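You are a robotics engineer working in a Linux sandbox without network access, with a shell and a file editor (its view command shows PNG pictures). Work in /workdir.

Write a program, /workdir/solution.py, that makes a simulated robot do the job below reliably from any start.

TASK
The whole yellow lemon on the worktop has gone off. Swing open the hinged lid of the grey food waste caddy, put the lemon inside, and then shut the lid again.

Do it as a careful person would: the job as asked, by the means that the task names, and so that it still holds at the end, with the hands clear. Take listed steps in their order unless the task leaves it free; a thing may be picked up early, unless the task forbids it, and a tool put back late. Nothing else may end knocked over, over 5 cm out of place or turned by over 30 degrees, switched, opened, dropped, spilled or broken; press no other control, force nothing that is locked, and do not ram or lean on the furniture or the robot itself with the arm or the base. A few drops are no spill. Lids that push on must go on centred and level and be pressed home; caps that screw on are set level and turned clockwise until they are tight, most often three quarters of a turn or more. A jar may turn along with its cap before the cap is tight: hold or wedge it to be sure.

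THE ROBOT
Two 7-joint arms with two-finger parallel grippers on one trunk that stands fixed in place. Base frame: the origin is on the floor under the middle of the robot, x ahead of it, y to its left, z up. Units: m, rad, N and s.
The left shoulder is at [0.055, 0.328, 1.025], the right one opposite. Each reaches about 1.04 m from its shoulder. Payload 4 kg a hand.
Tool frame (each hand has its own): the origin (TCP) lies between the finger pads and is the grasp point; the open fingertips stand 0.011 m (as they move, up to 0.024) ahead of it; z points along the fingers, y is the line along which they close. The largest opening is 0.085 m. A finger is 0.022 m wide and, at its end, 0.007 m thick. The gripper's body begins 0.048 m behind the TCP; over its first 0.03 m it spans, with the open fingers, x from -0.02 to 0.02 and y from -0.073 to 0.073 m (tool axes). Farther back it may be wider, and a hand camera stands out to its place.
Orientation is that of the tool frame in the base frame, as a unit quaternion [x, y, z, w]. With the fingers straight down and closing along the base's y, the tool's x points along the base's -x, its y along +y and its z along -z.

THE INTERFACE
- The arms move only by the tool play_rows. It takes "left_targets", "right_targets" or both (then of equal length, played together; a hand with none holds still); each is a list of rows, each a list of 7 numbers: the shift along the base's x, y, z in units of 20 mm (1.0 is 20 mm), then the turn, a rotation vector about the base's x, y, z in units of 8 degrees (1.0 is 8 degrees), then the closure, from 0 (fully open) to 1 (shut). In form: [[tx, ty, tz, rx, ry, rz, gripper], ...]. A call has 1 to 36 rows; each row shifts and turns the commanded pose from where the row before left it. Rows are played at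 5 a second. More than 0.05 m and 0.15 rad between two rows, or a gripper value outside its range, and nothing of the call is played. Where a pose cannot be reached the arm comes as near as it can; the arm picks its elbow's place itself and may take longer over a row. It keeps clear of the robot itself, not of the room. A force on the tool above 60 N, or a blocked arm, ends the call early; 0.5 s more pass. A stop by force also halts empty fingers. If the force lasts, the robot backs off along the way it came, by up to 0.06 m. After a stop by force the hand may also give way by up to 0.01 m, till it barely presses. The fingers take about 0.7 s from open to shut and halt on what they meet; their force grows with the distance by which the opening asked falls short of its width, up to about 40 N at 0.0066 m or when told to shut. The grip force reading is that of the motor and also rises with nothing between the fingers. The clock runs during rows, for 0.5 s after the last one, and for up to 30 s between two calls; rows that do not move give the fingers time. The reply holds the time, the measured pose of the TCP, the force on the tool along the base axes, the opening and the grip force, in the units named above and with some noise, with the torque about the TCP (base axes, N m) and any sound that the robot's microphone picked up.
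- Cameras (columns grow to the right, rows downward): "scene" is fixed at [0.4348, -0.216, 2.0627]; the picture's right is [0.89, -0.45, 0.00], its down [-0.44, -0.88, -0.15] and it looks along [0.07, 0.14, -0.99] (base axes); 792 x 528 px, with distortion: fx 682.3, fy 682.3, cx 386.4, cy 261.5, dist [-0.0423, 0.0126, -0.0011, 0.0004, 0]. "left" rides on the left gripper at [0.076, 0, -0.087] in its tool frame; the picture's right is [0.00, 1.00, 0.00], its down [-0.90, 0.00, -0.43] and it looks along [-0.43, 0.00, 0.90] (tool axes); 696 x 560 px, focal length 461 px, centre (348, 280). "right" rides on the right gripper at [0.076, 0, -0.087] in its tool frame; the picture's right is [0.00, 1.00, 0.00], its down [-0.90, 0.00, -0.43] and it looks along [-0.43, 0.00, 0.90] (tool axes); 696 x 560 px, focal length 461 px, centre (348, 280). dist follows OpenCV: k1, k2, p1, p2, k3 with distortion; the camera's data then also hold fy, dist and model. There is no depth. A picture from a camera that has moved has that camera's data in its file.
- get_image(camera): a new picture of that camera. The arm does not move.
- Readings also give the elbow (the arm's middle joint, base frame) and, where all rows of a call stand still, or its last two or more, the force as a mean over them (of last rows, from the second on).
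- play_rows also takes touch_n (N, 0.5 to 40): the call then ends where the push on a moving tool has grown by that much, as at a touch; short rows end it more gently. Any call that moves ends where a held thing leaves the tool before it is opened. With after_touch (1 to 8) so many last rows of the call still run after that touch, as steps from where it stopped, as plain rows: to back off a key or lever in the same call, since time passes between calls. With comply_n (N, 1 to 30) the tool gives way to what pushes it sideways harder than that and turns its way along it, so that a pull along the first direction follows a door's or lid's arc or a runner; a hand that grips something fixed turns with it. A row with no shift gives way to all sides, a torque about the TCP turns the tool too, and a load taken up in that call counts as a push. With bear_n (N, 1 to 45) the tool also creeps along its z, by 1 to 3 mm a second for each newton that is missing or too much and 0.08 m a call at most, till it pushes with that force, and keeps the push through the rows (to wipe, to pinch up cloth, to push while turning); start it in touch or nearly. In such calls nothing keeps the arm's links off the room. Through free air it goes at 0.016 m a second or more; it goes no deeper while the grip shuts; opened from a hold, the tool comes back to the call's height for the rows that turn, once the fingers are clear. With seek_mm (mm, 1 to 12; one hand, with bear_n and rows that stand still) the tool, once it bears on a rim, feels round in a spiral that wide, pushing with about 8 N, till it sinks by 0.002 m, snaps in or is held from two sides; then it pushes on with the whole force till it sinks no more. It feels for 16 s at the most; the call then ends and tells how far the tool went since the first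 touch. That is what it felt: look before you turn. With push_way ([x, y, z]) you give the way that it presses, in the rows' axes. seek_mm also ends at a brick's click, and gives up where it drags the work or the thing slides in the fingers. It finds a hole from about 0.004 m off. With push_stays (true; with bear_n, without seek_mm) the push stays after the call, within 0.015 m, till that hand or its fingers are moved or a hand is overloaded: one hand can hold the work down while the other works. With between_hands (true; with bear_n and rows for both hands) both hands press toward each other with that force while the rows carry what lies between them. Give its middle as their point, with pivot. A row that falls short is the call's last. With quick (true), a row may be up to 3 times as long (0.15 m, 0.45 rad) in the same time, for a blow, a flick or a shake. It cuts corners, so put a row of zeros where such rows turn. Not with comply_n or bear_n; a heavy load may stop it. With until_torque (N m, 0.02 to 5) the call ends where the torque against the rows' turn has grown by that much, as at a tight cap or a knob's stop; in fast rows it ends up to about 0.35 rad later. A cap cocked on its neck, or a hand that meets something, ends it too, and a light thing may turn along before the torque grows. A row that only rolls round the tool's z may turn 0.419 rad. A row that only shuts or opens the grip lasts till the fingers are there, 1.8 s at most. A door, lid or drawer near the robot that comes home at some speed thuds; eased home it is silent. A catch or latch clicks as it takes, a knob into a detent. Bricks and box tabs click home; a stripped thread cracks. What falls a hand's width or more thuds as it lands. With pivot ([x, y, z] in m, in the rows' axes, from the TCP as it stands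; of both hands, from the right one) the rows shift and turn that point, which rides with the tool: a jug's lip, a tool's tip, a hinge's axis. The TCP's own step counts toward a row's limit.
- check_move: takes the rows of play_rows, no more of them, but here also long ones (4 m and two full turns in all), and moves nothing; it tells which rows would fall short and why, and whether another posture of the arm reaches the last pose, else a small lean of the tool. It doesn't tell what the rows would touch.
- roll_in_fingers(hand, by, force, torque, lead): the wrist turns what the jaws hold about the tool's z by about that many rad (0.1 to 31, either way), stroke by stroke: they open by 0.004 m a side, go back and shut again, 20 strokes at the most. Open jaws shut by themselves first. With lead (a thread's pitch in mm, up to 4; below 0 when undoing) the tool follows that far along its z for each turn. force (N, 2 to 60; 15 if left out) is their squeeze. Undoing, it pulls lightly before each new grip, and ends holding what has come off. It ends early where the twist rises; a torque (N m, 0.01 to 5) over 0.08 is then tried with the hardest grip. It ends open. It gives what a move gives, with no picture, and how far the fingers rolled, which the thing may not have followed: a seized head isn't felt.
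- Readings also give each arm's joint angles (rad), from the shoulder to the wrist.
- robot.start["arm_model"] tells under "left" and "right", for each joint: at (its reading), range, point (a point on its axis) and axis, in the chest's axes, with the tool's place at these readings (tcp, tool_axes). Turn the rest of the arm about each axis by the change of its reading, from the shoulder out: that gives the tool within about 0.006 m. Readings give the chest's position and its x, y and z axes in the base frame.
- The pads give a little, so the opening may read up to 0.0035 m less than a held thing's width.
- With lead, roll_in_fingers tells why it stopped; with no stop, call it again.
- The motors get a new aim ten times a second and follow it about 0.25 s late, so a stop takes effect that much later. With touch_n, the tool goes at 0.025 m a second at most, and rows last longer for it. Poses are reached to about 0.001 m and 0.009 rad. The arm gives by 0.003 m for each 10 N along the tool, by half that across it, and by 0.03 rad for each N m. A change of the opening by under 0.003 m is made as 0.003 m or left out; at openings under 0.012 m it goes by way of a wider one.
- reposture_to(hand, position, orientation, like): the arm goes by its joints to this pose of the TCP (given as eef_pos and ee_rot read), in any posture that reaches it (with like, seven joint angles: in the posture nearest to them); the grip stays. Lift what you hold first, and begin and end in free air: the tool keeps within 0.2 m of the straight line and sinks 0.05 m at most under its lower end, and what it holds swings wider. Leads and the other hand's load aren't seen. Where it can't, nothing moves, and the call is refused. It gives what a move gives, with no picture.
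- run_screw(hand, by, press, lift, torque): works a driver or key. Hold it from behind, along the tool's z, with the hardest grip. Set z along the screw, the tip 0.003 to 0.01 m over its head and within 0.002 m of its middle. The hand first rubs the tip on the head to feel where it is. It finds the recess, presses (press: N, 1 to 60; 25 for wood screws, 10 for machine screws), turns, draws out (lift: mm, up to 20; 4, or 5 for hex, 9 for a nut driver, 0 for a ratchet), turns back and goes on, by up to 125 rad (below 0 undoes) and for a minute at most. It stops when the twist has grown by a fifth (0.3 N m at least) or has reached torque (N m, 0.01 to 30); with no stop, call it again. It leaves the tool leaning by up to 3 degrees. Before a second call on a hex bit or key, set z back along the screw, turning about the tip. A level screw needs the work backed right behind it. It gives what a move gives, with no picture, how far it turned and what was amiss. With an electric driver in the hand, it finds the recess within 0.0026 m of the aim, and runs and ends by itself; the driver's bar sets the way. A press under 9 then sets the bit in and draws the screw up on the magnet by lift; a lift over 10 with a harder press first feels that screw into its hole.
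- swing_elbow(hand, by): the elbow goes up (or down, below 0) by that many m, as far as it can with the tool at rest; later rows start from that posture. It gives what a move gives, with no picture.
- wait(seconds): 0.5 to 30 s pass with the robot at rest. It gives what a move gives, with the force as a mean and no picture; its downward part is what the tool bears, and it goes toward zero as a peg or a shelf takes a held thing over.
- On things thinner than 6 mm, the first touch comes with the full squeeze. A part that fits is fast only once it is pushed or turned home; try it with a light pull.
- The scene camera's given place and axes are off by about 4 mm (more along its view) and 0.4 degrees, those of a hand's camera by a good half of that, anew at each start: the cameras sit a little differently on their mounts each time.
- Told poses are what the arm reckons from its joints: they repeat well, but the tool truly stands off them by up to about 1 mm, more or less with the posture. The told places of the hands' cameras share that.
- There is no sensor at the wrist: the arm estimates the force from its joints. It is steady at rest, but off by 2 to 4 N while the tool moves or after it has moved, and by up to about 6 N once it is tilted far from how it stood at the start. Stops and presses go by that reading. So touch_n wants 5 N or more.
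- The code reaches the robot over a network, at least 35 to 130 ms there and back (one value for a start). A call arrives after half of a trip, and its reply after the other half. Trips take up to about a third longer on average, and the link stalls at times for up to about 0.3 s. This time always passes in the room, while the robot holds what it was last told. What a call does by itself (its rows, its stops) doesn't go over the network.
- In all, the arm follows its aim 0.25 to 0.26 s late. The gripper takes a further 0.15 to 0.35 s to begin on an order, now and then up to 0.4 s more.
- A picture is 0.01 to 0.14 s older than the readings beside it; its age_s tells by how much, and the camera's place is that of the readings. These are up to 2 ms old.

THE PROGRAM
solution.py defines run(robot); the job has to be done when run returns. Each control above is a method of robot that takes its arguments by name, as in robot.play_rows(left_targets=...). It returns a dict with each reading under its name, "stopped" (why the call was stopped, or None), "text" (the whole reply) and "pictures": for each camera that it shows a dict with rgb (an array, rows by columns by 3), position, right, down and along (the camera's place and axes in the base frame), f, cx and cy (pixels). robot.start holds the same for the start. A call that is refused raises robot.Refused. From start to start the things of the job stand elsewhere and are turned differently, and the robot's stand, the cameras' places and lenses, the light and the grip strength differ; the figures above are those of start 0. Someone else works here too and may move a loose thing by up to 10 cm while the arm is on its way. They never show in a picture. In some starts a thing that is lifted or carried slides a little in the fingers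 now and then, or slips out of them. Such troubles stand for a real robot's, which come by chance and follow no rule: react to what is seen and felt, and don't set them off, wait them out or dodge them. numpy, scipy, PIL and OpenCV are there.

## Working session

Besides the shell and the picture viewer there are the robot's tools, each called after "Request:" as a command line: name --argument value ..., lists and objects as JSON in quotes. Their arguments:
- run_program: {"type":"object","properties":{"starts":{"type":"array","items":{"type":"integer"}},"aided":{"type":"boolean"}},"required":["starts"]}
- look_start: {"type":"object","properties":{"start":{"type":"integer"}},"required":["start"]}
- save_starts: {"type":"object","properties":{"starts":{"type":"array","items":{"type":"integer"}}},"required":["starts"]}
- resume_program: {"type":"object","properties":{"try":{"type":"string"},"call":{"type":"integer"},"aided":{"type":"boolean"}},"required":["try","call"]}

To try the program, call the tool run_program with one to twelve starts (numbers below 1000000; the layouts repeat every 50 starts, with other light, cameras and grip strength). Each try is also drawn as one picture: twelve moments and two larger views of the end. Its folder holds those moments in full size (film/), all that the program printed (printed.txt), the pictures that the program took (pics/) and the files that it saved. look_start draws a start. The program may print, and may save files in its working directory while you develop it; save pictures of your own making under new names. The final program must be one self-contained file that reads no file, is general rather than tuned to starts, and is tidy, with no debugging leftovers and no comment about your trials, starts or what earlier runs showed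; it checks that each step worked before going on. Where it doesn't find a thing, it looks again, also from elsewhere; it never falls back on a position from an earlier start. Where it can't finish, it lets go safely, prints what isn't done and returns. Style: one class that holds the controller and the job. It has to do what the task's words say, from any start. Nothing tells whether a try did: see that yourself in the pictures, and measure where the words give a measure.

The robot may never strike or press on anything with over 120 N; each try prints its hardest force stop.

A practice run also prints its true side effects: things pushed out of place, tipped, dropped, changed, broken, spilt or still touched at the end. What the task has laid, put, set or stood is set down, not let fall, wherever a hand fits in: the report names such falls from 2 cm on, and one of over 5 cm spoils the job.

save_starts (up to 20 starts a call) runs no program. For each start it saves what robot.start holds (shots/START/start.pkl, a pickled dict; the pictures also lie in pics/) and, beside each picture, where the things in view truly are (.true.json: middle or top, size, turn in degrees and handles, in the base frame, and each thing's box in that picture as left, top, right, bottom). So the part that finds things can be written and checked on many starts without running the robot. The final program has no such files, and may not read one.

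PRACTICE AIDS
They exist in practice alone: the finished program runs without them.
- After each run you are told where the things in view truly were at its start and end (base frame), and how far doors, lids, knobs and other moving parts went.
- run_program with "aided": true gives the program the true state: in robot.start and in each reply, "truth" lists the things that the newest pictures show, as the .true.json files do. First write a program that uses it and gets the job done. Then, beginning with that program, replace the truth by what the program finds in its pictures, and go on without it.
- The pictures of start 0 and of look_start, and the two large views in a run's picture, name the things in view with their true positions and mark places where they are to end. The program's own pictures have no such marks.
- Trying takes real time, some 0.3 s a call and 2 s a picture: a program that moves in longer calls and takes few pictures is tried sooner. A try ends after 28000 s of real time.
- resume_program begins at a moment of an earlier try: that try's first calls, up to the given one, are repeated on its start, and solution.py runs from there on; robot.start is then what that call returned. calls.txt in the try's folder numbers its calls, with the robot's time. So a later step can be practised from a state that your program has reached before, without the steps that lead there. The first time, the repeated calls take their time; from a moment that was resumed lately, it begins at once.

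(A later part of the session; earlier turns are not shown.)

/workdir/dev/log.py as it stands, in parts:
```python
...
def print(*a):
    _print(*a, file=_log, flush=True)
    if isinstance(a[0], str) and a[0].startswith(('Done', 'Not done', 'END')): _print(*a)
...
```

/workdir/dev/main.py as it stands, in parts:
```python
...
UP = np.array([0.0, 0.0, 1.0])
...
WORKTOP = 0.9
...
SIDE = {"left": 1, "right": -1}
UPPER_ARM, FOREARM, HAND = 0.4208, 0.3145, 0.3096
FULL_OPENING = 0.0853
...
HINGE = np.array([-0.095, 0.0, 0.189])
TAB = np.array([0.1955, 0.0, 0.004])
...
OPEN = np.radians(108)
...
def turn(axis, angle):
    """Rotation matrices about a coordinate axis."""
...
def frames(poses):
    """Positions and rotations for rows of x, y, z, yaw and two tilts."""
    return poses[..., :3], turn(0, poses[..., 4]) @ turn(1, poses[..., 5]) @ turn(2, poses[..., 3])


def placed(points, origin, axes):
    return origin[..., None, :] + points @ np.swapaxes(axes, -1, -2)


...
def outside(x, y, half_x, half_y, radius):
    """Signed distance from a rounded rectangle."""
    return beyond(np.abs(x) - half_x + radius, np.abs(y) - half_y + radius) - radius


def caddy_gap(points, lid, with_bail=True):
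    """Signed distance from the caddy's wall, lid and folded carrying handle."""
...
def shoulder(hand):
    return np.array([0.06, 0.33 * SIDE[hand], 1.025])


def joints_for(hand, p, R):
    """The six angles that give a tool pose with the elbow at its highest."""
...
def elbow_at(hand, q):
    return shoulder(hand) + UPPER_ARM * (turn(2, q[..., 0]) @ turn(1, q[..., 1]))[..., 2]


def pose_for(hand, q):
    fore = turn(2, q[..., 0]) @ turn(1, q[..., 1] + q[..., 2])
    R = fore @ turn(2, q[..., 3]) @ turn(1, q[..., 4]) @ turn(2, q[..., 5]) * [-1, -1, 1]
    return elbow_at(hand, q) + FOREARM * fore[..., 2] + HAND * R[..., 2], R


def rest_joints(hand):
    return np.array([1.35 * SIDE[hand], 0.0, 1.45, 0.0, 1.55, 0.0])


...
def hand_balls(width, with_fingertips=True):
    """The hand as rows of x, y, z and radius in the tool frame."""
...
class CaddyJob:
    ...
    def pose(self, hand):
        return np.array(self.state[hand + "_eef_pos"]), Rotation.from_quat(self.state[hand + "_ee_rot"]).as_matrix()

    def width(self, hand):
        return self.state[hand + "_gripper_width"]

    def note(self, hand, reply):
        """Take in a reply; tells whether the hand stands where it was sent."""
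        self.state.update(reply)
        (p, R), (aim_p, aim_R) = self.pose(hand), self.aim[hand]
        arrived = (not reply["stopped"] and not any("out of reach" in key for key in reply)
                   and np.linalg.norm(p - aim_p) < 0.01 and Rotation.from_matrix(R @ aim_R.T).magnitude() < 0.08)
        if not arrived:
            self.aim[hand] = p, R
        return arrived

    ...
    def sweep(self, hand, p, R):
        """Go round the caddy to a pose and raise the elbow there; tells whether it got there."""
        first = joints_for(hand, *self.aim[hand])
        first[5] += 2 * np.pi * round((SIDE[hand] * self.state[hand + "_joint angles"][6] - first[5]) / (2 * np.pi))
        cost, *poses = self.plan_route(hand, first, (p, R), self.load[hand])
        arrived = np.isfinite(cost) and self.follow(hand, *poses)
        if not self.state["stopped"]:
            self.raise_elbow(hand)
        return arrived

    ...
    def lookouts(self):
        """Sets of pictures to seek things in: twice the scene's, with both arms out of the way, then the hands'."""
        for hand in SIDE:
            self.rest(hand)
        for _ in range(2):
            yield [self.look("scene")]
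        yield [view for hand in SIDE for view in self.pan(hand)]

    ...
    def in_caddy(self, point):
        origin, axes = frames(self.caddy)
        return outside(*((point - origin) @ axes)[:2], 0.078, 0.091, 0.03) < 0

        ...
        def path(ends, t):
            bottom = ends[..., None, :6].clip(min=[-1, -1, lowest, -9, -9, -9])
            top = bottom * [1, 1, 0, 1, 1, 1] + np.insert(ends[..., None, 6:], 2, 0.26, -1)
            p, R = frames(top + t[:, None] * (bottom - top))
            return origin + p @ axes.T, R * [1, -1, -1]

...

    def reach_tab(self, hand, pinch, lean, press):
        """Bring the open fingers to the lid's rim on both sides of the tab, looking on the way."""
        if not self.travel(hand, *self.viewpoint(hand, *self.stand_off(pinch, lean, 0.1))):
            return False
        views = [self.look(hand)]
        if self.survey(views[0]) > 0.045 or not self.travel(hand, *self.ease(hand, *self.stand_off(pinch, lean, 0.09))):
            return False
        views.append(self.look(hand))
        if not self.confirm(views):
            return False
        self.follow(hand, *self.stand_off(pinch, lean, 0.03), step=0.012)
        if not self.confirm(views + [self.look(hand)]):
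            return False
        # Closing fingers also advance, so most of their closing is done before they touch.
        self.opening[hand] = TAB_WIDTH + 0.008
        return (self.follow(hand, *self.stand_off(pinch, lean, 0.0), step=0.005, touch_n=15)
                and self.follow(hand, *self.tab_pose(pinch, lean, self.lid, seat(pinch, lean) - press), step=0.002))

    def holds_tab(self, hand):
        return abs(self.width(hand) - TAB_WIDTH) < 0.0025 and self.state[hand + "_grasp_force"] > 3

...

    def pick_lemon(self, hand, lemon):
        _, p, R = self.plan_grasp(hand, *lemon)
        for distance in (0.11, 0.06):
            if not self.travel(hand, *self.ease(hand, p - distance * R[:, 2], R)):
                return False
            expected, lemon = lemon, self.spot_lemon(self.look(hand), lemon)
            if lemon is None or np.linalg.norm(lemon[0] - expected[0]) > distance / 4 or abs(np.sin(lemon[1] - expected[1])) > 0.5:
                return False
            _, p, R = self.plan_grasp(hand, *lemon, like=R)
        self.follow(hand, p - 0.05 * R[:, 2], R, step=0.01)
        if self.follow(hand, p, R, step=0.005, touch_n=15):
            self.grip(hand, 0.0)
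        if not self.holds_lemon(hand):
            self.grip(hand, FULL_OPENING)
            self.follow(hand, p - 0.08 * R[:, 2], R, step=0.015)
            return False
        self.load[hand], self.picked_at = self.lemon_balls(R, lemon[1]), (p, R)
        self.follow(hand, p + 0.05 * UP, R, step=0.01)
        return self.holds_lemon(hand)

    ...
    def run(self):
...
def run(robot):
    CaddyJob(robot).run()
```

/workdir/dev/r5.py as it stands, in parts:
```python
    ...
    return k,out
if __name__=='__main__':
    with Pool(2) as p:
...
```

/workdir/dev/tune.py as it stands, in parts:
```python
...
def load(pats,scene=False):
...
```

Request:
run_program --starts '[246,249,234,247,228,223,207,241,238,226,216,203]'

```text
start 246: the program ran to its end; ended at 171 s after 60 calls; force stops 0; side effects: none; picture: runs/035_start246/film.png
truly, at the start (base frame, m): food waste caddy lid middle [0.605, -0.162, 1.095], turned to -0.0 degrees (shut 0.0, open 108.0); lemon middle [0.847, 0.124, 0.928]; food waste caddy middle [0.604, -0.161, 0.994], turned 48.0 degrees; food waste caddy handle middle [0.534, -0.098, 1.053], turned to -94.0 degrees (shut -94.0, open 94.0); sponge middle [0.697, -0.47, 0.914]; greasy plate middle [0.442, -0.682, 0.91], turned -135.0 degrees
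truly, at the end (base frame, m): food waste caddy lid middle [0.596, -0.152, 1.095], turned to -0.0 degrees (shut 0.0, open 108.0); food waste caddy middle [0.595, -0.152, 0.994], turned 48.0 degrees; dish cloth middle [0.11, -0.797, 0.901], its own corners [[0.111, -0.601, 0.901], [-0.08, -0.788, 0.902], [0.106, -0.984, 0.901], [0.297, -0.797, 0.903]], 100% lying open; greasy plate middle [0.442, -0.682, 0.91], turned -135.0 degrees
truly, parts that move: food waste caddy lid turns from 0 (shut) to 108 (open) degrees: -0 at the start, -0 to 108 on the way, -0 at the end; food waste caddy handle turns from -94 (shut) to 94 (open) degrees: -94 at the start, -94 to -94 on the way, -94 at the end; pause button slides from 3 (shut) to 0 (open) mm: -0 at the start, -0 to -0 on the way, -0 at the end; spray rocker turns from 12 (shut) to 0 (open) degrees: 0 at the start, 0 to 0 on the way, 0 at the end; spray head slides from 0 (shut) to 150 (open) mm: -0 at the start, -0 to -0 on the way, -0 at the end
Done: the lemon lies in the caddy and the lid is shut.

start 249: the program ran to its end; ended at 230 s after 82 calls; force stops 0; side effects: none; picture: runs/035_start249/film.png
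truly, at the start (base frame, m): food waste caddy lid middle [0.645, -0.342, 1.095], turned to -0.0 degrees (shut 0.0, open 108.0); lemon middle [0.594, 0.346, 0.928]; food waste caddy middle [0.645, -0.341, 0.994], turned 1.0 degrees; food waste caddy handle middle [0.643, -0.247, 1.053], turned to -94.0 degrees (shut -94.0, open 94.0)
truly, at the end (base frame, m): food waste caddy lid middle [0.638, -0.325, 1.095], turned to -0.0 degrees (shut 0.0, open 108.0); lemon middle [0.634, -0.345, 0.932]; food waste caddy middle [0.638, -0.324, 0.994], turned 1.0 degrees
truly, parts that move: food waste caddy lid turns from 0 (shut) to 108 (open) degrees: -0 at the start, -0 to 108 on the way, -0 at the end; food waste caddy handle turns from -94 (shut) to 94 (open) degrees: -94 at the start, -94 to -94 on the way, -94 at the end
Done: the lemon lies in the caddy and the lid is shut.

start 234: the program ran to its end; ended at 191 s after 65 calls; force stops 0; side effects: none; picture: runs/035_start234/film.png
truly, at the start (base frame, m): food waste caddy lid middle [0.649, -0.269, 1.095], turned to -0.0 degrees (shut 0.0, open 108.0); lemon middle [0.694, 0.409, 0.928]; food waste caddy middle [0.65, -0.269, 0.994], turned -102.0 degrees; food waste caddy handle middle [0.742, -0.288, 1.053], turned to -94.0 degrees (shut -94.0, open 94.0)
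truly, at the end (base frame, m): food waste caddy lid middle [0.649, -0.271, 1.095], turned to -0.0 degrees (shut 0.0, open 108.0); lemon middle [0.68, -0.326, 0.933]; food waste caddy middle [0.65, -0.271, 0.994], turned -101.0 degrees
truly, parts that move: food waste caddy lid turns from 0 (shut) to 108 (open) degrees: -0 at the start, -0 to 108 on the way, -0 at the end; food waste caddy handle turns from -94 (shut) to 94 (open) degrees: -94 at the start, -94 to -94 on the way, -94 at the end; spray rocker turns from 12 (shut) to 0 (open) degrees: 0 at the start, 0 to 0 on the way, 0 at the end; spray head slides from 0 (shut) to 150 (open) mm: -0 at the start, -0 to -0 on the way, -0 at the end; pause button slides from 3 (shut) to 0 (open) mm: -0 at the start, -0 to -0 on the way, -0 at the end; top drawer slides from 0 (shut) to 475 (open) mm: 0 at the start, 0 to 0 on the way, 0 at the end
Done: the lemon lies in the caddy and the lid is shut.

start 247: the program ran to its end; ended at 159 s after 59 calls; force stops 0; side effects: none; picture: runs/035_start247/film.png
truly, at the start (base frame, m): food waste caddy lid middle [0.541, -0.395, 1.095], turned to -0.0 degrees (shut 0.0, open 108.0); lemon middle [0.555, -0.042, 0.928]; food waste caddy middle [0.54, -0.395, 0.994], turned 95.0 degrees; food waste caddy handle middle [0.447, -0.403, 1.053], turned to -94.0 degrees (shut -94.0, open 94.0)
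truly, at the end (base frame, m): food waste caddy lid middle [0.518, -0.398, 1.095], turned to -0.0 degrees (shut 0.0, open 108.0); food waste caddy middle [0.517, -0.398, 0.994], turned 95.0 degrees; food waste caddy handle middle [0.424, -0.406, 1.053], turned to -94.0 degrees (shut -94.0, open 94.0)
truly, parts that move: food waste caddy lid turns from 0 (shut) to 108 (open) degrees: -0 at the start, -0 to 108 on the way, -0 at the end; food waste caddy handle turns from -94 (shut) to 94 (open) degrees: -94 at the start, -94 to -94 on the way, -94 at the end; spray rocker turns from 12 (shut) to 0 (open) degrees: 0 at the start, 0 to 0 on the way, 0 at the end; spray head slides from 0 (shut) to 150 (open) mm: -0 at the start, -0 to -0 on the way, -0 at the end; pause button slides from 3 (shut) to 0 (open) mm: -0 at the start, -0 to -0 on the way, -0 at the end
Done: the lemon lies in the caddy and the lid is shut.

start 228: the program ran to its end; ended at 169 s after 61 calls; force stops 0; side effects: none; picture: runs/035_start228/film.png
truly, at the start (base frame, m): food waste caddy lid middle [0.667, -0.286, 1.095], turned to -0.0 degrees (shut 0.0, open 108.0); lemon middle [0.64, 0.354, 0.928]; food waste caddy middle [0.666, -0.286, 0.994], turned 116.0 degrees; food waste caddy handle middle [0.582, -0.327, 1.053], turned to -94.0 degrees (shut -94.0, open 94.0)
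truly, at the end (base frame, m): food waste caddy lid middle [0.66, -0.288, 1.095], turned to -0.0 degrees (shut 0.0, open 108.0); lemon middle [0.665, -0.291, 0.932]
truly, parts that move: food waste caddy lid turns from 0 (shut) to 108 (open) degrees: -0 at the start, -0 to 108 on the way, -0 at the end; food waste caddy handle turns from -94 (shut) to 94 (open) degrees: -94 at the start, -94 to -94 on the way, -94 at the end; spray head slides from 0 (shut) to 150 (open) mm: -0 at the start, -0 to -0 on the way, -0 at the end; spray rocker turns from 12 (shut) to 0 (open) degrees: 0 at the start, 0 to 0 on the way, 0 at the end; pause button slides from 3 (shut) to 0 (open) mm: -0 at the start, -0 to -0 on the way, -0 at the end; toaster browning dial turns from 0 (shut) to 250 (open) degrees: 100 at the start, 100 to 100 on the way, 100 at the end; strainer knob slides from 0 (shut) to 4 (open) mm: 0 at the start, 0 to 0 on the way, 0 at the end
Done: the lemon lies in the caddy and the lid is shut.

start 223: the program ran to its end; ended at 178 s after 61 calls; force stops 0; side effects: none; picture: runs/035_start223/film.png
truly, at the start (base frame, m): food waste caddy lid middle [0.709, -0.222, 1.095], turned to -0.0 degrees (shut 0.0, open 108.0); lemon middle [0.737, 0.393, 0.928]; food waste caddy middle [0.71, -0.222, 0.994], turned -65.0 degrees
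truly, at the end (base frame, m): food waste caddy lid middle [0.708, -0.222, 1.095], turned to -0.0 degrees (shut 0.0, open 108.0); lemon middle [0.751, -0.258, 0.935]; food waste caddy middle [0.709, -0.222, 0.994], turned -63.0 degrees
truly, parts that move: food waste caddy lid turns from 0 (shut) to 108 (open) degrees: -0 at the start, -0 to 108 on the way, -0 at the end; food waste caddy handle turns from -94 (shut) to 94 (open) degrees: -94 at the start, -94 to -94 on the way, -94 at the end; tap spout turns from -29 (shut) to 75 (open) degrees: -29.3 at the start, -29.3 to -29.3 on the way, -29.3 at the end; spray rocker turns from 12 (shut) to 0 (open) degrees: 0 at the start, 0 to 0 on the way, 0 at the end; spray head slides from 0 (shut) to 150 (open) mm: -0 at the start, -0 to -0 on the way, -0 at the end; pause button slides from 3 (shut) to 0 (open) mm: -0 at the start, -0 to -0 on the way, -0 at the end; toaster browning dial turns from 0 (shut) to 250 (open) degrees: 100 at the start, 100 to 100 on the way, 100 at the end
Done: the lemon lies in the caddy and the lid is shut.

start 207: the program ran to its end; ended at 296 s after 113 calls; force stops 0; side effects: caddy tipped; caddy was pushed out of place; picture: runs/035_start207/film.png
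truly, at the start (base frame, m): food waste caddy lid middle [0.424, -0.526, 1.096], turned to -0.0 degrees (shut 0.0, open 108.0); lemon middle [0.669, -0.226, 0.928]; food waste caddy middle [0.424, -0.527, 0.995], turned 144.0 degrees; food waste caddy handle middle [0.368, -0.602, 1.054], turned to -94.0 degrees (shut -94.0, open 94.0); sponge middle [0.414, -0.824, 0.914]; greasy plate middle [0.159, -1.036, 0.91], turned -135.0 degrees
truly, at the end (base frame, m): food waste caddy lid middle [0.131, -0.869, 0.923], turned to 97.7 degrees (shut 0.0, open 108.0); lemon middle [0.669, -0.225, 0.928]; food waste caddy middle [0.249, -0.696, 0.995], turned 145.0 degrees; food waste caddy handle middle [0.182, -0.795, 0.933], turned to -66.2 degrees (shut -94.0, open 94.0); sponge middle [0.414, -0.824, 0.914]; greasy plate middle [0.159, -1.037, 0.91], turned -134.0 degrees
truly, parts that move: food waste caddy lid turns from 0 (shut) to 108 (open) degrees: -0 at the start, -0 to 108 on the way, 97.7 at the end; food waste caddy handle turns from -94 (shut) to 94 (open) degrees: -94 at the start, -94 to -66.2 on the way, -66.2 at the end; pause button slides from 3 (shut) to 0 (open) mm: -0 at the start, -0 to -0 on the way, -0 at the end; spray rocker turns from 12 (shut) to 0 (open) degrees: 0 at the start, 0 to 0 on the way, 0 at the end; spray head slides from 0 (shut) to 150 (open) mm: -0 at the start, -0 to -0 on the way, -0 at the end; strainer knob slides from 0 (shut) to 4 (open) mm: 0 at the start, 0 to 0 on the way, 0 at the end; tap spout turns from -29 (shut) to 75 (open) degrees: -29.3 at the start, -29.3 to -29.3 on the way, -29.3 at the end; tap temperature collar turns from 0 (shut) to 80 (open) degrees: 0 at the start, 0 to 0 on the way, 0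 at the end
Not done: put the lemon inside, shut the lid (the caddy can't be found).

start 241: the program ran to its end; ended at 142 s after 58 calls; force stops 0; side effects: none; picture: runs/035_start241/film.png
truly, at the start (base frame, m): food waste caddy lid middle [0.454, -0.555, 1.095], turned to -0.0 degrees (shut 0.0, open 108.0); lemon middle [0.532, -0.339, 0.928]; food waste caddy middle [0.455, -0.555, 0.994], turned -97.0 degrees; food waste caddy handle middle [0.548, -0.567, 1.053], turned to -94.0 degrees (shut -94.0, open 94.0); sponge middle [0.449, -0.859, 0.914]
truly, at the end (base frame, m): food waste caddy lid middle [0.456, -0.554, 1.095], turned to -0.0 degrees (shut 0.0, open 108.0); food waste caddy middle [0.457, -0.554, 0.994], turned -96.0 degrees; food waste caddy handle middle [0.55, -0.565, 1.053], turned to -94.0 degrees (shut -94.0, open 94.0); sponge middle [0.449, -0.859, 0.914]
truly, parts that move: food waste caddy lid turns from 0 (shut) to 108 (open) degrees: -0 at the start, -0 to 108 on the way, -0 at the end; food waste caddy handle turns from -94 (shut) to 94 (open) degrees: -94 at the start, -94 to -94 on the way, -94 at the end; spray head slides from 0 (shut) to 150 (open) mm: -0 at the start, -0 to -0 on the way, -0 at the end; pause button slides from 3 (shut) to 0 (open) mm: -0 at the start, -0 to -0 on the way, -0 at the end; spray rocker turns from 12 (shut) to 0 (open) degrees: 0 at the start, 0 to 0 on the way, 0 at the end; tap spout turns from -29 (shut) to 75 (open) degrees: -29.3 at the start, -29.3 to -29.3 on the way, -29.3 at the end
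Done: the lemon lies in the caddy and the lid is shut.

start 238: the program ran to its end; ended at 170 s after 59 calls; force stops 0; side effects: none; picture: runs/035_start238/film.png
truly, at the start (base frame, m): food waste caddy lid middle [0.672, -0.281, 1.095], turned to -0.0 degrees (shut 0.0, open 108.0); lemon middle [0.687, -0.048, 0.928]; food waste caddy middle [0.671, -0.28, 0.994], turned 37.0 degrees; food waste caddy handle middle [0.614, -0.205, 1.053], turned to -94.0 degrees (shut -94.0, open 94.0)
truly, at the end (base frame, m): food waste caddy lid middle [0.67, -0.275, 1.095], turned to -0.0 degrees (shut 0.0, open 108.0); food waste caddy middle [0.669, -0.274, 0.994], turned 37.0 degrees
truly, parts that move: food waste caddy lid turns from 0 (shut) to 108 (open) degrees: -0 at the start, -0 to 108 on the way, -0 at the end; food waste caddy handle turns from -94 (shut) to 94 (open) degrees: -94 at the start, -94 to -94 on the way, -94 at the end; spray rocker turns from 12 (shut) to 0 (open) degrees: 0 at the start, 0 to 0 on the way, 0 at the end; spray head slides from 0 (shut) to 150 (open) mm: -0 at the start, -0 to -0 on the way, -0 at the end; pause button slides from 3 (shut) to 0 (open) mm: -0 at the start, -0 to -0 on the way, -0 at the end; strainer knob slides from 0 (shut) to 4 (open) mm: 0 at the start, 0 to 0 on the way, 0 at the end
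Done: the lemon lies in the caddy and the lid is shut.

start 226: the program ran to its end; ended at 174 s after 62 calls; force stops 0; side effects: none; picture: runs/035_start226/film.png
truly, at the start (base frame, m): food waste caddy lid middle [0.691, -0.221, 1.096], turned to -0.0 degrees (shut 0.0, open 108.0); lemon middle [0.592, 0.04, 0.928]; food waste caddy middle [0.691, -0.221, 0.995], turned 94.0 degrees; food waste caddy handle middle [0.597, -0.227, 1.053], turned to -94.0 degrees (shut -94.0, open 94.0)
truly, at the end (base frame, m): food waste caddy lid middle [0.683, -0.223, 1.095], turned to -0.0 degrees (shut 0.0, open 108.0); lemon middle [0.703, -0.278, 0.932]; food waste caddy middle [0.682, -0.223, 0.994], turned 92.0 degrees
truly, parts that move: food waste caddy lid turns from 0 (shut) to 108 (open) degrees: -0 at the start, -0 to 108 on the way, -0 at the end; food waste caddy handle turns from -94 (shut) to 94 (open) degrees: -94 at the start, -94 to -94 on the way, -94 at the end; spray head slides from 0 (shut) to 150 (open) mm: -0 at the start, -0 to -0 on the way, -0 at the end; tap lever turns from 0 (shut) to 24 (open) degrees: 0 at the start, 0 to 0 on the way, 0 at the end
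Done: the lemon lies in the caddy and the lid is shut.

start 216: the program ran to its end; ended at 176 s after 61 calls; force stops 0; side effects: none; picture: runs/035_start216/film.png
truly, at the start (base frame, m): food waste caddy lid middle [0.655, -0.069, 1.095], turned to -0.0 degrees (shut 0.0, open 108.0); lemon middle [0.683, 0.112, 0.928]; food waste caddy middle [0.654, -0.069, 0.994], turned 98.0 degrees; food waste caddy handle middle [0.561, -0.083, 1.053], turned to -94.0 degrees (shut -94.0, open 94.0)
truly, at the end (base frame, m): food waste caddy lid middle [0.65, -0.069, 1.095], turned to -0.0 degrees (shut 0.0, open 108.0); lemon middle [0.656, -0.079, 0.932]; food waste caddy middle [0.649, -0.069, 0.994], turned 98.0 degrees
truly, parts that move: food waste caddy lid turns from 0 (shut) to 108 (open) degrees: -0 at the start, -0 to 108 on the way, -0 at the end; food waste caddy handle turns from -94 (shut) to 94 (open) degrees: -94 at the start, -94 to -94 on the way, -94 at the end; strainer knob slides from 0 (shut) to 4 (open) mm: 0 at the start, 0 to 0 on the way, 0 at the end
Done: the lemon lies in the caddy and the lid is shut.

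start 203: the program ran to its end; ended at 194 s after 72 calls; force stops 0; side effects: none; picture: runs/035_start203/film.png
truly, at the start (base frame, m): food waste caddy lid middle [0.603, -0.206, 1.095], turned to -0.0 degrees (shut 0.0, open 108.0); lemon middle [0.715, 0.252, 0.928]; food waste caddy middle [0.604, -0.206, 0.994], turned -65.0 degrees; food waste caddy handle middle [0.689, -0.167, 1.053], turned to -94.0 degrees (shut -94.0, open 94.0)
truly, at the end (base frame, m): food waste caddy lid middle [0.629, -0.277, 1.095], turned to -0.0 degrees (shut 0.0, open 108.0); lemon middle [0.678, -0.307, 0.932]; food waste caddy middle [0.63, -0.276, 0.994], turned -59.0 degrees
truly, parts that move: food waste caddy lid turns from 0 (shut) to 108 (open) degrees: -0 at the start, -0 to 108 on the way, -0 at the end; food waste caddy handle turns from -94 (shut) to 94 (open) degrees: -94 at the start, -94 to -94 on the way, -94 at the end; tap spout turns from -29 (shut) to 75 (open) degrees: -29.3 at the start, -29.3 to -29.3 on the way, -29.3 at the end; spray rocker turns from 12 (shut) to 0 (open) degrees: 0 at the start, 0 to 0 on the way, 0 at the end; spray head slides from 0 (shut) to 150 (open) mm: -0 at the start, -0 to -0 on the way, -0 at the end; toaster browning dial turns from 0 (shut) to 250 (open) degrees: 100 at the start, 100 to 100 on the way, 100 at the end
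Done: the lemon lies in the caddy and the lid is shut.
```

View /workdir/runs/035_start207/film.png

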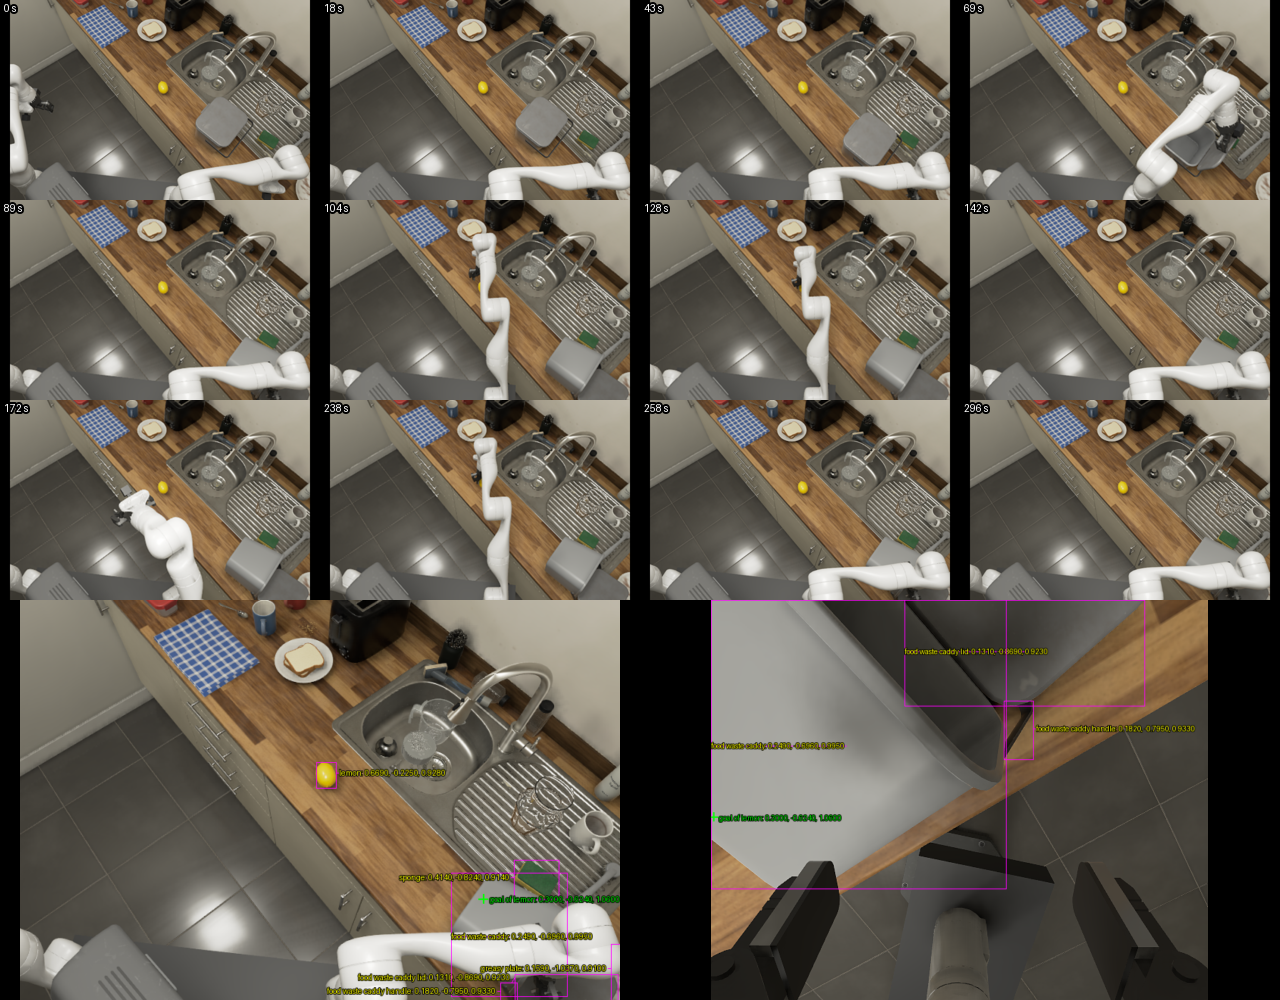

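```bash
cd /workdir && cut -c1-200 runs/035_start207/calls.txt | head -80; ls runs/035_start207/pics | grep png | tr '\n' ' '; ls runs/035_start207/film
```

```text
1 1.7 s play_rows
2 10.2 s reposture_to
3 11.6 s play_rows
4 17.9 s reposture_to
5 17.9 s get_image
6 28.9 s play_rows
7 29.0 s get_image
8 31.1 s play_rows
9 31.2 s get_image
10 32.9 s play_rows
11 33.0 s get_image
12 34.3 s play_rows
13 36.3 s play_rows
14 37.8 s play_rows
15 43.2 s play_rows
16 43.4 s get_image
17 51.3 s play_rows
18 51.3 s get_image
19 54.3 s play_rows
20 54.4 s get_image
21 56.1 s play_rows
22 56.2 s get_image
23 58.4 s play_rows
24 59.9 s play_rows
25 61.5 s play_rows
26 69.0 s play_rows
27 75.0 s play_rows
28 76.5 s play_rows
29 78.5 s play_rows
30 79.8 s play_rows
31 82.3 s play_rows
32 82.4 s get_image
33 84.7 s play_rows
34 89.0 s reposture_to
35 89.0 s get_image
36 98.5 s play_rows
37 104.4 s play_rows
38 104.5 s get_image
39 105.8 s play_rows
40 105.9 s get_image
41 106.7 s play_rows
42 109.4 s play_rows
43 111.7 s play_rows
44 113.4 s play_rows
45 119.0 s play_rows
46 119.0 s get_image
47 125.0 s play_rows
48 128.2 s play_rows
49 129.3 s play_rows
50 131.1 s play_rows
51 133.1 s play_rows
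52 135.2 s play_rows
53 139.7 s reposture_to
54 139.8 s get_image
55 141.8 s get_image
56 148.1 s reposture_to
57 150.9 s reposture_to
58 151.0 s get_image
59 153.2 s reposture_to
60 153.2 s get_image
61 155.5 s reposture_to
62 155.5 s get_image
63 161.3 s reposture_to
64 162.9 s reposture_to
65 164.5 s reposture_to
66 167.3 s reposture_to
67 167.4 s get_image
68 169.6 s reposture_to
69 169.7 s get_image
70 171.9 s reposture_to
71 171.9 s get_image
72 177.7 s reposture_to
73 179.3 s reposture_to
74 196.5 s get_image
75 208.3 s play_rows
76 213.0 s play_rows
77 213.2 s get_image
78 214.4 s play_rows
79 214.5 s get_image
80 215.3 s play_rows
000_left.png 000_right.png 000_scene.png 007_scene.png 010_right.png 012_right.png 014_right.png 021_scene.png 024_right.png 026_right.png 028_right.png 042_right.png 046_scene.png 051_right.png 053_right.png 061_right.png 071_scene.png 072_scene.png 076_left.png 078_left.png 080_left.png 086_right.png 088_right.png 091_right.png 094_scene.png 098_right.png 100_right.png 108_right.png 118_scene.png 119_scene.png 122_left.png 124_left.png 127_left.png 132_right.png 134_right.png 137_right.png 00_0s.png
01_18s.png
02_43s.png
03_69s.png
04_89s.png
05_104s.png
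06_128s.png
07_142s.png
08_172s.png
09_238s.png
10_258s.png
11_296s.png
```

```bash
cd /workdir && python - <<'E'
import cv2,numpy as np,json
d='runs/035_start207/pics/'
a=[cv2.imread(d+n) for n in ('021_scene.png','042_right.png','046_scene.png')]
a=[cv2.resize(x,(int(x.shape[1]*440/x.shape[0]),440)) for x in a]
cv2.imwrite('dev/z.png',np.hstack(a))
print(json.load(open(d+'042_right.json')))
E
```

```text
{'position': [0.3251, -0.3876, 1.4408], 'right': [0.6943, -0.4819, 0.5345], 'down': [-0.7188, -0.4268, 0.5489], 'along': [-0.0364, -0.7653, -0.6427], 'f': 460.9, 'cx': 348.0, 'cy': 280.0, 'age_s': 0.071}
```

View /workdir/dev/z.png

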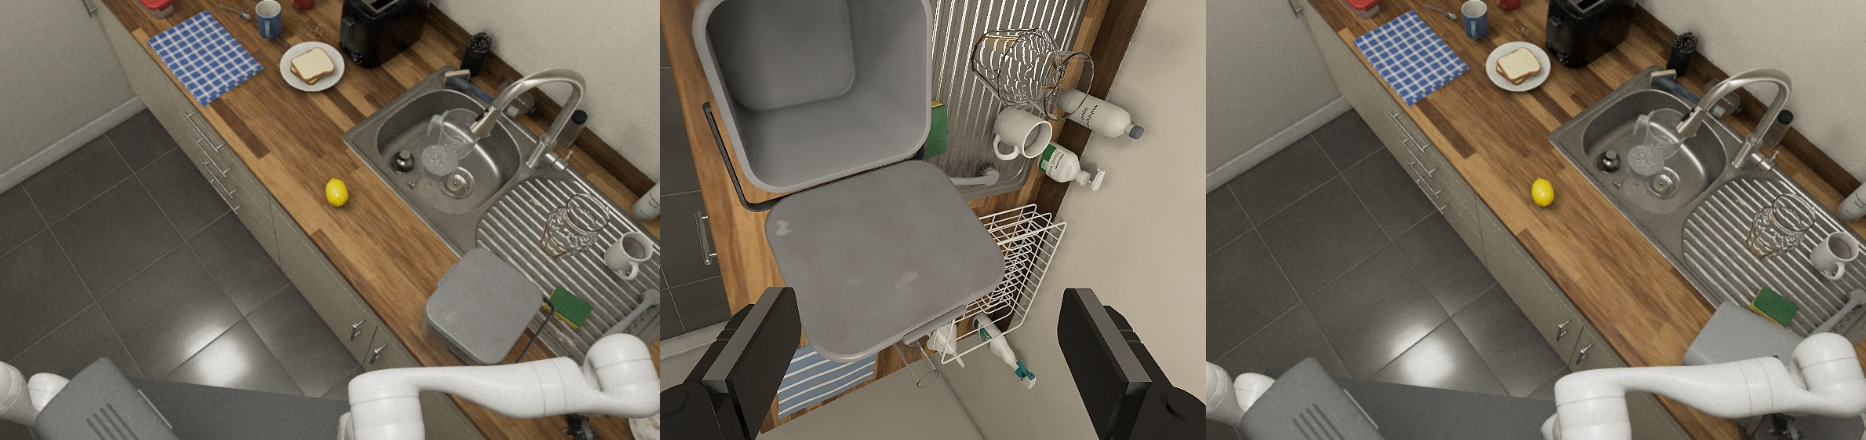

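```bash
cd /workdir && cat > dev/kin.py <<'E'
"""Kinematic stand-in: runs the whole job with true perception and measures the gaps of all moves."""
import sys,time,inspect,pickle,json,io,contextlib; sys.path.insert(0,'/workdir/dev')
import main
from main import *
from multiprocessing import Pool
np.set_printoptions(precision=2,suppress=True,linewidth=220)
def real_layouts():
    try: return pickle.load(open('/workdir/dev/layouts.pkl','rb'))
    except FileNotFoundError: pass
    from p3 import job
    out=[]
    for s in range(50):
        j,w=job(s)
        if s==46: j.inward,j.front=turn(2,np.radians(-44))[:,0],.453
        out.append((j.caddy,j.inward,j.front,w.true_lemon,w.true_axis))
    pickle.dump(out,open('/workdir/dev/layouts.pkl','wb')); return out
L=real_layouts()
class Fake:
    class Refused(Exception): pass
    def __init__(s,caddy,lemon):
        s.caddy,s.lid,s.lemon=caddy,0.,lemon; s.held=None; s.pinch=None; s.events=[]; s.worst={}; s.calls=0
        s.q={h:rest_joints(h) for h in SIDE}; s.w=dict.fromkeys(SIDE,FULL_OPENING); s.P={h:pose_for(h,s.q[h]) for h in SIDE}
        s.start=s.reply()
    def reply(s,**extra):
        r=dict(stopped=None,text='',**extra)
        for h in SIDE:
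            r[h+'_eef_pos']=s.P[h][0].tolist(); r[h+'_ee_rot']=Rotation.from_matrix(s.P[h][1]).as_quat().tolist(); r[h+'_gripper_width']=s.w[h]
            r[h+'_grasp_force']=20.; r[h+'_elbow']=elbow_at(h,s.q[h]); r[h+'_joint angles']=[0]*6+[SIDE[h]*s.q[h][5]]
        return r
    def tab(s):
        o,A=frames(s.caddy); return o+A@(HINGE+turn(1,-s.lid)@TAB)
    def where(s):
        return '<'.join([f.function for f in inspect.stack(0)[2:9] if f.filename.endswith('main.py') and f.function not in('run','<lambda>')][:4])
    def check(s,h,why):
        o,A=frames(s.caddy); p,R=s.P[h]
        if s.pinch==h:
            v=(p-o)@A-HINGE; c=(s.contact@R.T+p-o)@A-HINGE; s.lid=float(np.clip(np.arctan2(c[2],c[0])-np.arctan2(TAB[2],TAB[0]),0,OPEN))
        if s.held==h: s.lemon=(p+R@s.rel[0],np.arctan2(*(R@s.rel[1])[1::-1]))
        for g in SIDE:
            p,R=s.P[g]; b=hand_balls(s.w[g],np.linalg.norm(p-s.tab())>.06); wr,el=p-HAND*R[:,2],elbow_at(g,s.q[g]); t=np.linspace(0,1,12)[:,None]
            parts={'hand':(placed(b[:,:3],p,R),b[:,3]),'fore':(wr+t*(el-wr),.047),'upper':(el+t*(shoulder(g)-el),.052)}
            if s.held==g: parts['lemon']=(s.lemon[0][None],.028)
            for n,(pts,r) in parts.items():
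                gap=(caddy_gap((pts-o)@A,s.lid)-r).min()
                if n!='lemon': gap=min(gap,(pts[:,2]-WORKTOP-r).min())
                k=(g[0]+' '+n,why)
                if gap<s.worst.get(k,-.002): s.worst[k]=gap
    def go(s,h,p,R):
        q=joints_for(h,p,R); q[5]+=2*np.pi*round((s.q[h][5]-q[5])/2/np.pi)
        span=np.linalg.norm(p-HAND*R[:,2]-shoulder(h))
        if span>.7345 or q[2]>2.6 or abs(q[5])>3.1 or q[4]>2.6: return False
        s.q[h],s.P[h]=q,(p,R); return True
    def play_rows(s,left_targets=None,right_targets=None,**kw):
        h='left' if left_targets else 'right'; why=s.where(); s.calls+=1
        for row in np.array(left_targets or right_targets):
            assert np.linalg.norm(row[:3])*.02<=.05 and np.linalg.norm(row[3:6])*np.radians(8)<=.15 and 0<=row[6]<=1
            p,R=s.P[h]
            if not s.go(h,p+.02*row[:3],Rotation.from_rotvec(np.radians(8)*row[3:6]).as_matrix()@R):
                s.events.append('reach '+why); return s.reply(**{'out of reach':1})
            p,R=s.P[h]; ask=(1-row[6])*FULL_OPENING
            if ask<.069 and np.linalg.norm(p-s.tab())<.035:
                if s.pinch!=h: s.pinch,s.contact=h,(s.tab()-p)@R
                s.w[h]=.07
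            elif ask<.05 and (s.held==h or np.linalg.norm(p-s.lemon[0])<.02):
                if s.held!=h: s.held,s.rel=h,((s.lemon[0]-p)@R,turn(2,s.lemon[1])[:,0]@R)
                s.w[h]=.052
            else:
                s.w[h]=ask
                if s.pinch==h: s.pinch=None; s.lid=OPEN if s.lid>1.6 else 0.
                if s.held==h:
                    s.held=None; fall=s.lemon[0][2]-.933
                    if fall>.01: s.events.append('FALL %.0f'%(fall*1000))
                    s.lemon=(np.r_[s.lemon[0][:2],.929],s.lemon[1])
            s.check(h,why)
        return s.reply()
    def reposture_to(s,hand,position,orientation,like):
        a=s.q[hand]; b=joints_for(hand,np.array(position),Rotation.from_quat(orientation).as_matrix()); why=s.where()
        if s.calls>2: s.events.append('reposture')
        for t in np.linspace(0,1,30):
            s.q[hand]=a+t*(b-a); s.P[hand]=pose_for(hand,s.q[hand]); s.check(hand,why)
        return s.reply()
class Job(CaddyJob):
    def calibrate(s,h): return None
    def look(s,camera):
        if camera in SIDE: s.aim[camera]=s.pose(camera)
        s.on_look(inspect.stack(0)[1].function); return {}
    def find_caddy(s):
        next(s.lookouts()); s.caddy,s.lid=s.robot.caddy.copy(),s.robot.lid; s.inward,s.front=s.edge
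    def off(s): return np.linalg.norm((s.robot.caddy-s.caddy)[:4]*[1,1,1,.1])
    def survey(s,view):
        off=s.off()
        if off>.045 or s.lid!=s.robot.lid: return np.inf
        s.caddy=s.robot.caddy.copy(); return off
    def confirm(s,views): return s.off()<.01
    def spot_lemon(s,view,e=None): return None if s.in_caddy(s.robot.lemon[0]) else s.robot.lemon
    def sees_lemon_inside(s,view): return bool(s.in_caddy(s.robot.lemon[0]))
    def plan_route(s,*a):
        r=super().plan_route(*a)
        if r[1] is None and inspect.stack(0)[1].function=='sweep': s.robot.events.append('noroute '+s.robot.where())
        return r
    def choose_hand(s,lemon):
        r=super().choose_hand(lemon)
        if r[1]: s.robot.events.append('relay')
        return r
def one(k):
    rng=np.random.default_rng(k); main.RANDOM=np.random.default_rng(k)
    pool=[int(x) for x in sys.argv[4].split(',')] if len(sys.argv)>4 else range(50)
    n=pool[k%len(pool)]; caddy,inward,front,lemon,axis=L[n]; caddy=caddy.copy(); along=np.cross(UP,inward)
    def clear(c,l):
        o,A=frames(c); return .065<c[:3]@inward-front<.2 and .03<l@inward-front<.23 and outside(*((l-o)@A)[:2],.095,.108,.035)>.06
    if sys.argv[3]=='random':
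        while True:
            c=caddy[:3]+along*rng.uniform(-.05,.05); c+=(front+rng.uniform(.075,.19)-c@inward)*inward; c=np.r_[c,rng.uniform(-np.pi,np.pi),0,0]
            l=lemon+along*rng.uniform(-.1,.04); l+=(front+rng.uniform(.03,.22)-l@inward)*inward
            if clear(c,l): break
        caddy,lemon,axis=c,l,rng.uniform(0,np.pi)
    r=Fake(caddy,(lemon,axis)); j=Job(r); j.edge=inward,front; looks=[]; target=rng.choice(['caddy','caddy','lemon'])
    def on_look(who):
        looks.append(who)
        if who==('reach_tab' if target=='caddy' else 'pick_lemon') and looks.count(who)==(3 if target=='caddy' else 2):
            for _ in range(200):
                d=turn(2,rng.uniform(0,7))[:,0]*rng.uniform(.05,.1)
                c,l=(r.caddy+np.r_[d,rng.uniform(-.2,.2),0,0],r.lemon) if target=='caddy' else (r.caddy,(r.lemon[0]+d,r.lemon[1]+rng.uniform(-.3,.3)))
                old=r.caddy,r.lemon,dict(r.worst); r.caddy,r.lemon=c,l; r.check('left','x'); hit=len(r.worst)>len(old[2]); r.worst=old[2]
                if clear(c,l[0]) and not hit: return
                r.caddy,r.lemon=old[:2]
    j.on_look=on_look; out=io.StringIO(); t=time.time()
    with contextlib.redirect_stdout(out): j.run()
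    ev={e:r.events.count(e) for e in r.events}; hits={' '.join(k):round(v*1000) for k,v in r.worst.items()}
    done=out.getvalue().startswith('Done')
    return done,bool(hits),'%d L%d %s caddy %s %4.0f lemon %s %s %s %s'%(k,n,target,r.caddy[:2],np.degrees(r.caddy[3]),lemon[:2],'' if done else out.getvalue().strip(),ev or '',hits or '') if hits or not done or set(ev)-{'relay'} else ''
if __name__=='__main__':
    bad=hit=n=0
    with Pool(2) as p:
        for d,h,line in p.imap(one,range(int(sys.argv[1]),int(sys.argv[2]))):
            n+=1; bad+=not d; hit+=h
            if line: print(line,flush=True)
    print('runs',n,'not done',bad,'with hits',hit)
E
export OMP_NUM_THREADS=1 OPENBLAS_NUM_THREADS=1; time python dev/kin.py 0 30 real 7,41,46 2>&1 | cut -c1-420; python - <<'E'
import pickle
s=pickle.load(open('/workdir/shots/7/start.pkl','rb'))
print([j['range'] for j in s['arm_model']['right']['joints']] if 'joints' in s['arm_model']['right'] else s['arm_model']['right'])
E
```

```text
11 L46 caddy caddy [ 0.653 -0.078]  -52 lemon [0.847 0.124]   {'l hand follow<set_down<put_in<bin_lemon': -16, 'l hand grip<set_down<put_in<bin_lemon': -16, 'l hand follow<put_in<bin_lemon': -13}
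runs 30 not done 0 with hits 1
{'at': [-1.65091, 0.08273, -0.42516, 1.51337, 0.03473, 1.55247, -1.91515], 'range': [[-3.05433, 3.05433], [-2.19911, 2.19911], [-3.05433, 3.05433], [0.03491, 2.53073], [-3.05433, 3.05433], [-2.04204, 2.04204], [-3.05433, 3.05433]], 'point': [[0.06, -0.33, -0.1284], [0.0546, -0.3296, 0.0], [0.0469, -0.3464, 0.2097], [0.0515, -0.3615, 0.4195], [0.1279, -0.5556, 0.416], [0.1638, -0.6552, 0.4142], [0.1639, -0.6553, 0.2467]], 'axis': [[0.0, 0.0, 1.0], [0.9968, -0.08, 0.0], [0.0066, 0.0823, -0.9966], [0.9409, 0.3368, 0.0341], [-0.3376, 0.9411, 0.0178], [0.9413, 0.3376, -0.0006], [0.0004, 0.0007, 1.0]], 'slides': [False, False, False, False, False, False, False], 'tcp': [0.1638, -0.6554, 0.1047], 'tool_axes': [[-1.0, 0.0, 0.0004], [0.0, 1.0, -0.0007], [-0.0004, -0.0007, -1.0]]}
real	2m42.518s
user	4m51.935s
sys	0m5.141s
```

```bash
cd /workdir && export OMP_NUM_THREADS=1 OPENBLAS_NUM_THREADS=1; time python dev/kin.py 100 160 real 7 2>&1 | cut -c1-420
```

```text
102 L7 caddy caddy [ 0.37 -0.6 ]   49 lemon [ 0.67 -0.23]  {'noroute sweep<rest<lookouts<find_lemon': 1, 'reposture': 1} {'r hand take_posture<unfold<rest<lookouts': -24}
110 L7 caddy caddy [ 0.35 -0.56]   54 lemon [ 0.67 -0.23]  {'noroute sweep<rest<lookouts<find_lemon': 1, 'reposture': 1} {'r hand take_posture<unfold<rest<lookouts': -31}
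148 L7 caddy caddy [ 0.36 -0.58]   58 lemon [ 0.67 -0.23]  {'noroute sweep<rest<lookouts<find_lemon': 1, 'reposture': 1} {'r hand take_posture<unfold<rest<lookouts': -20, 'r hand follow<sweep<travel<pick_lemon': -7}
runs 60 not done 0 with hits 3
real	4m46.887s
user	7m44.509s
sys	1m32.072s
```

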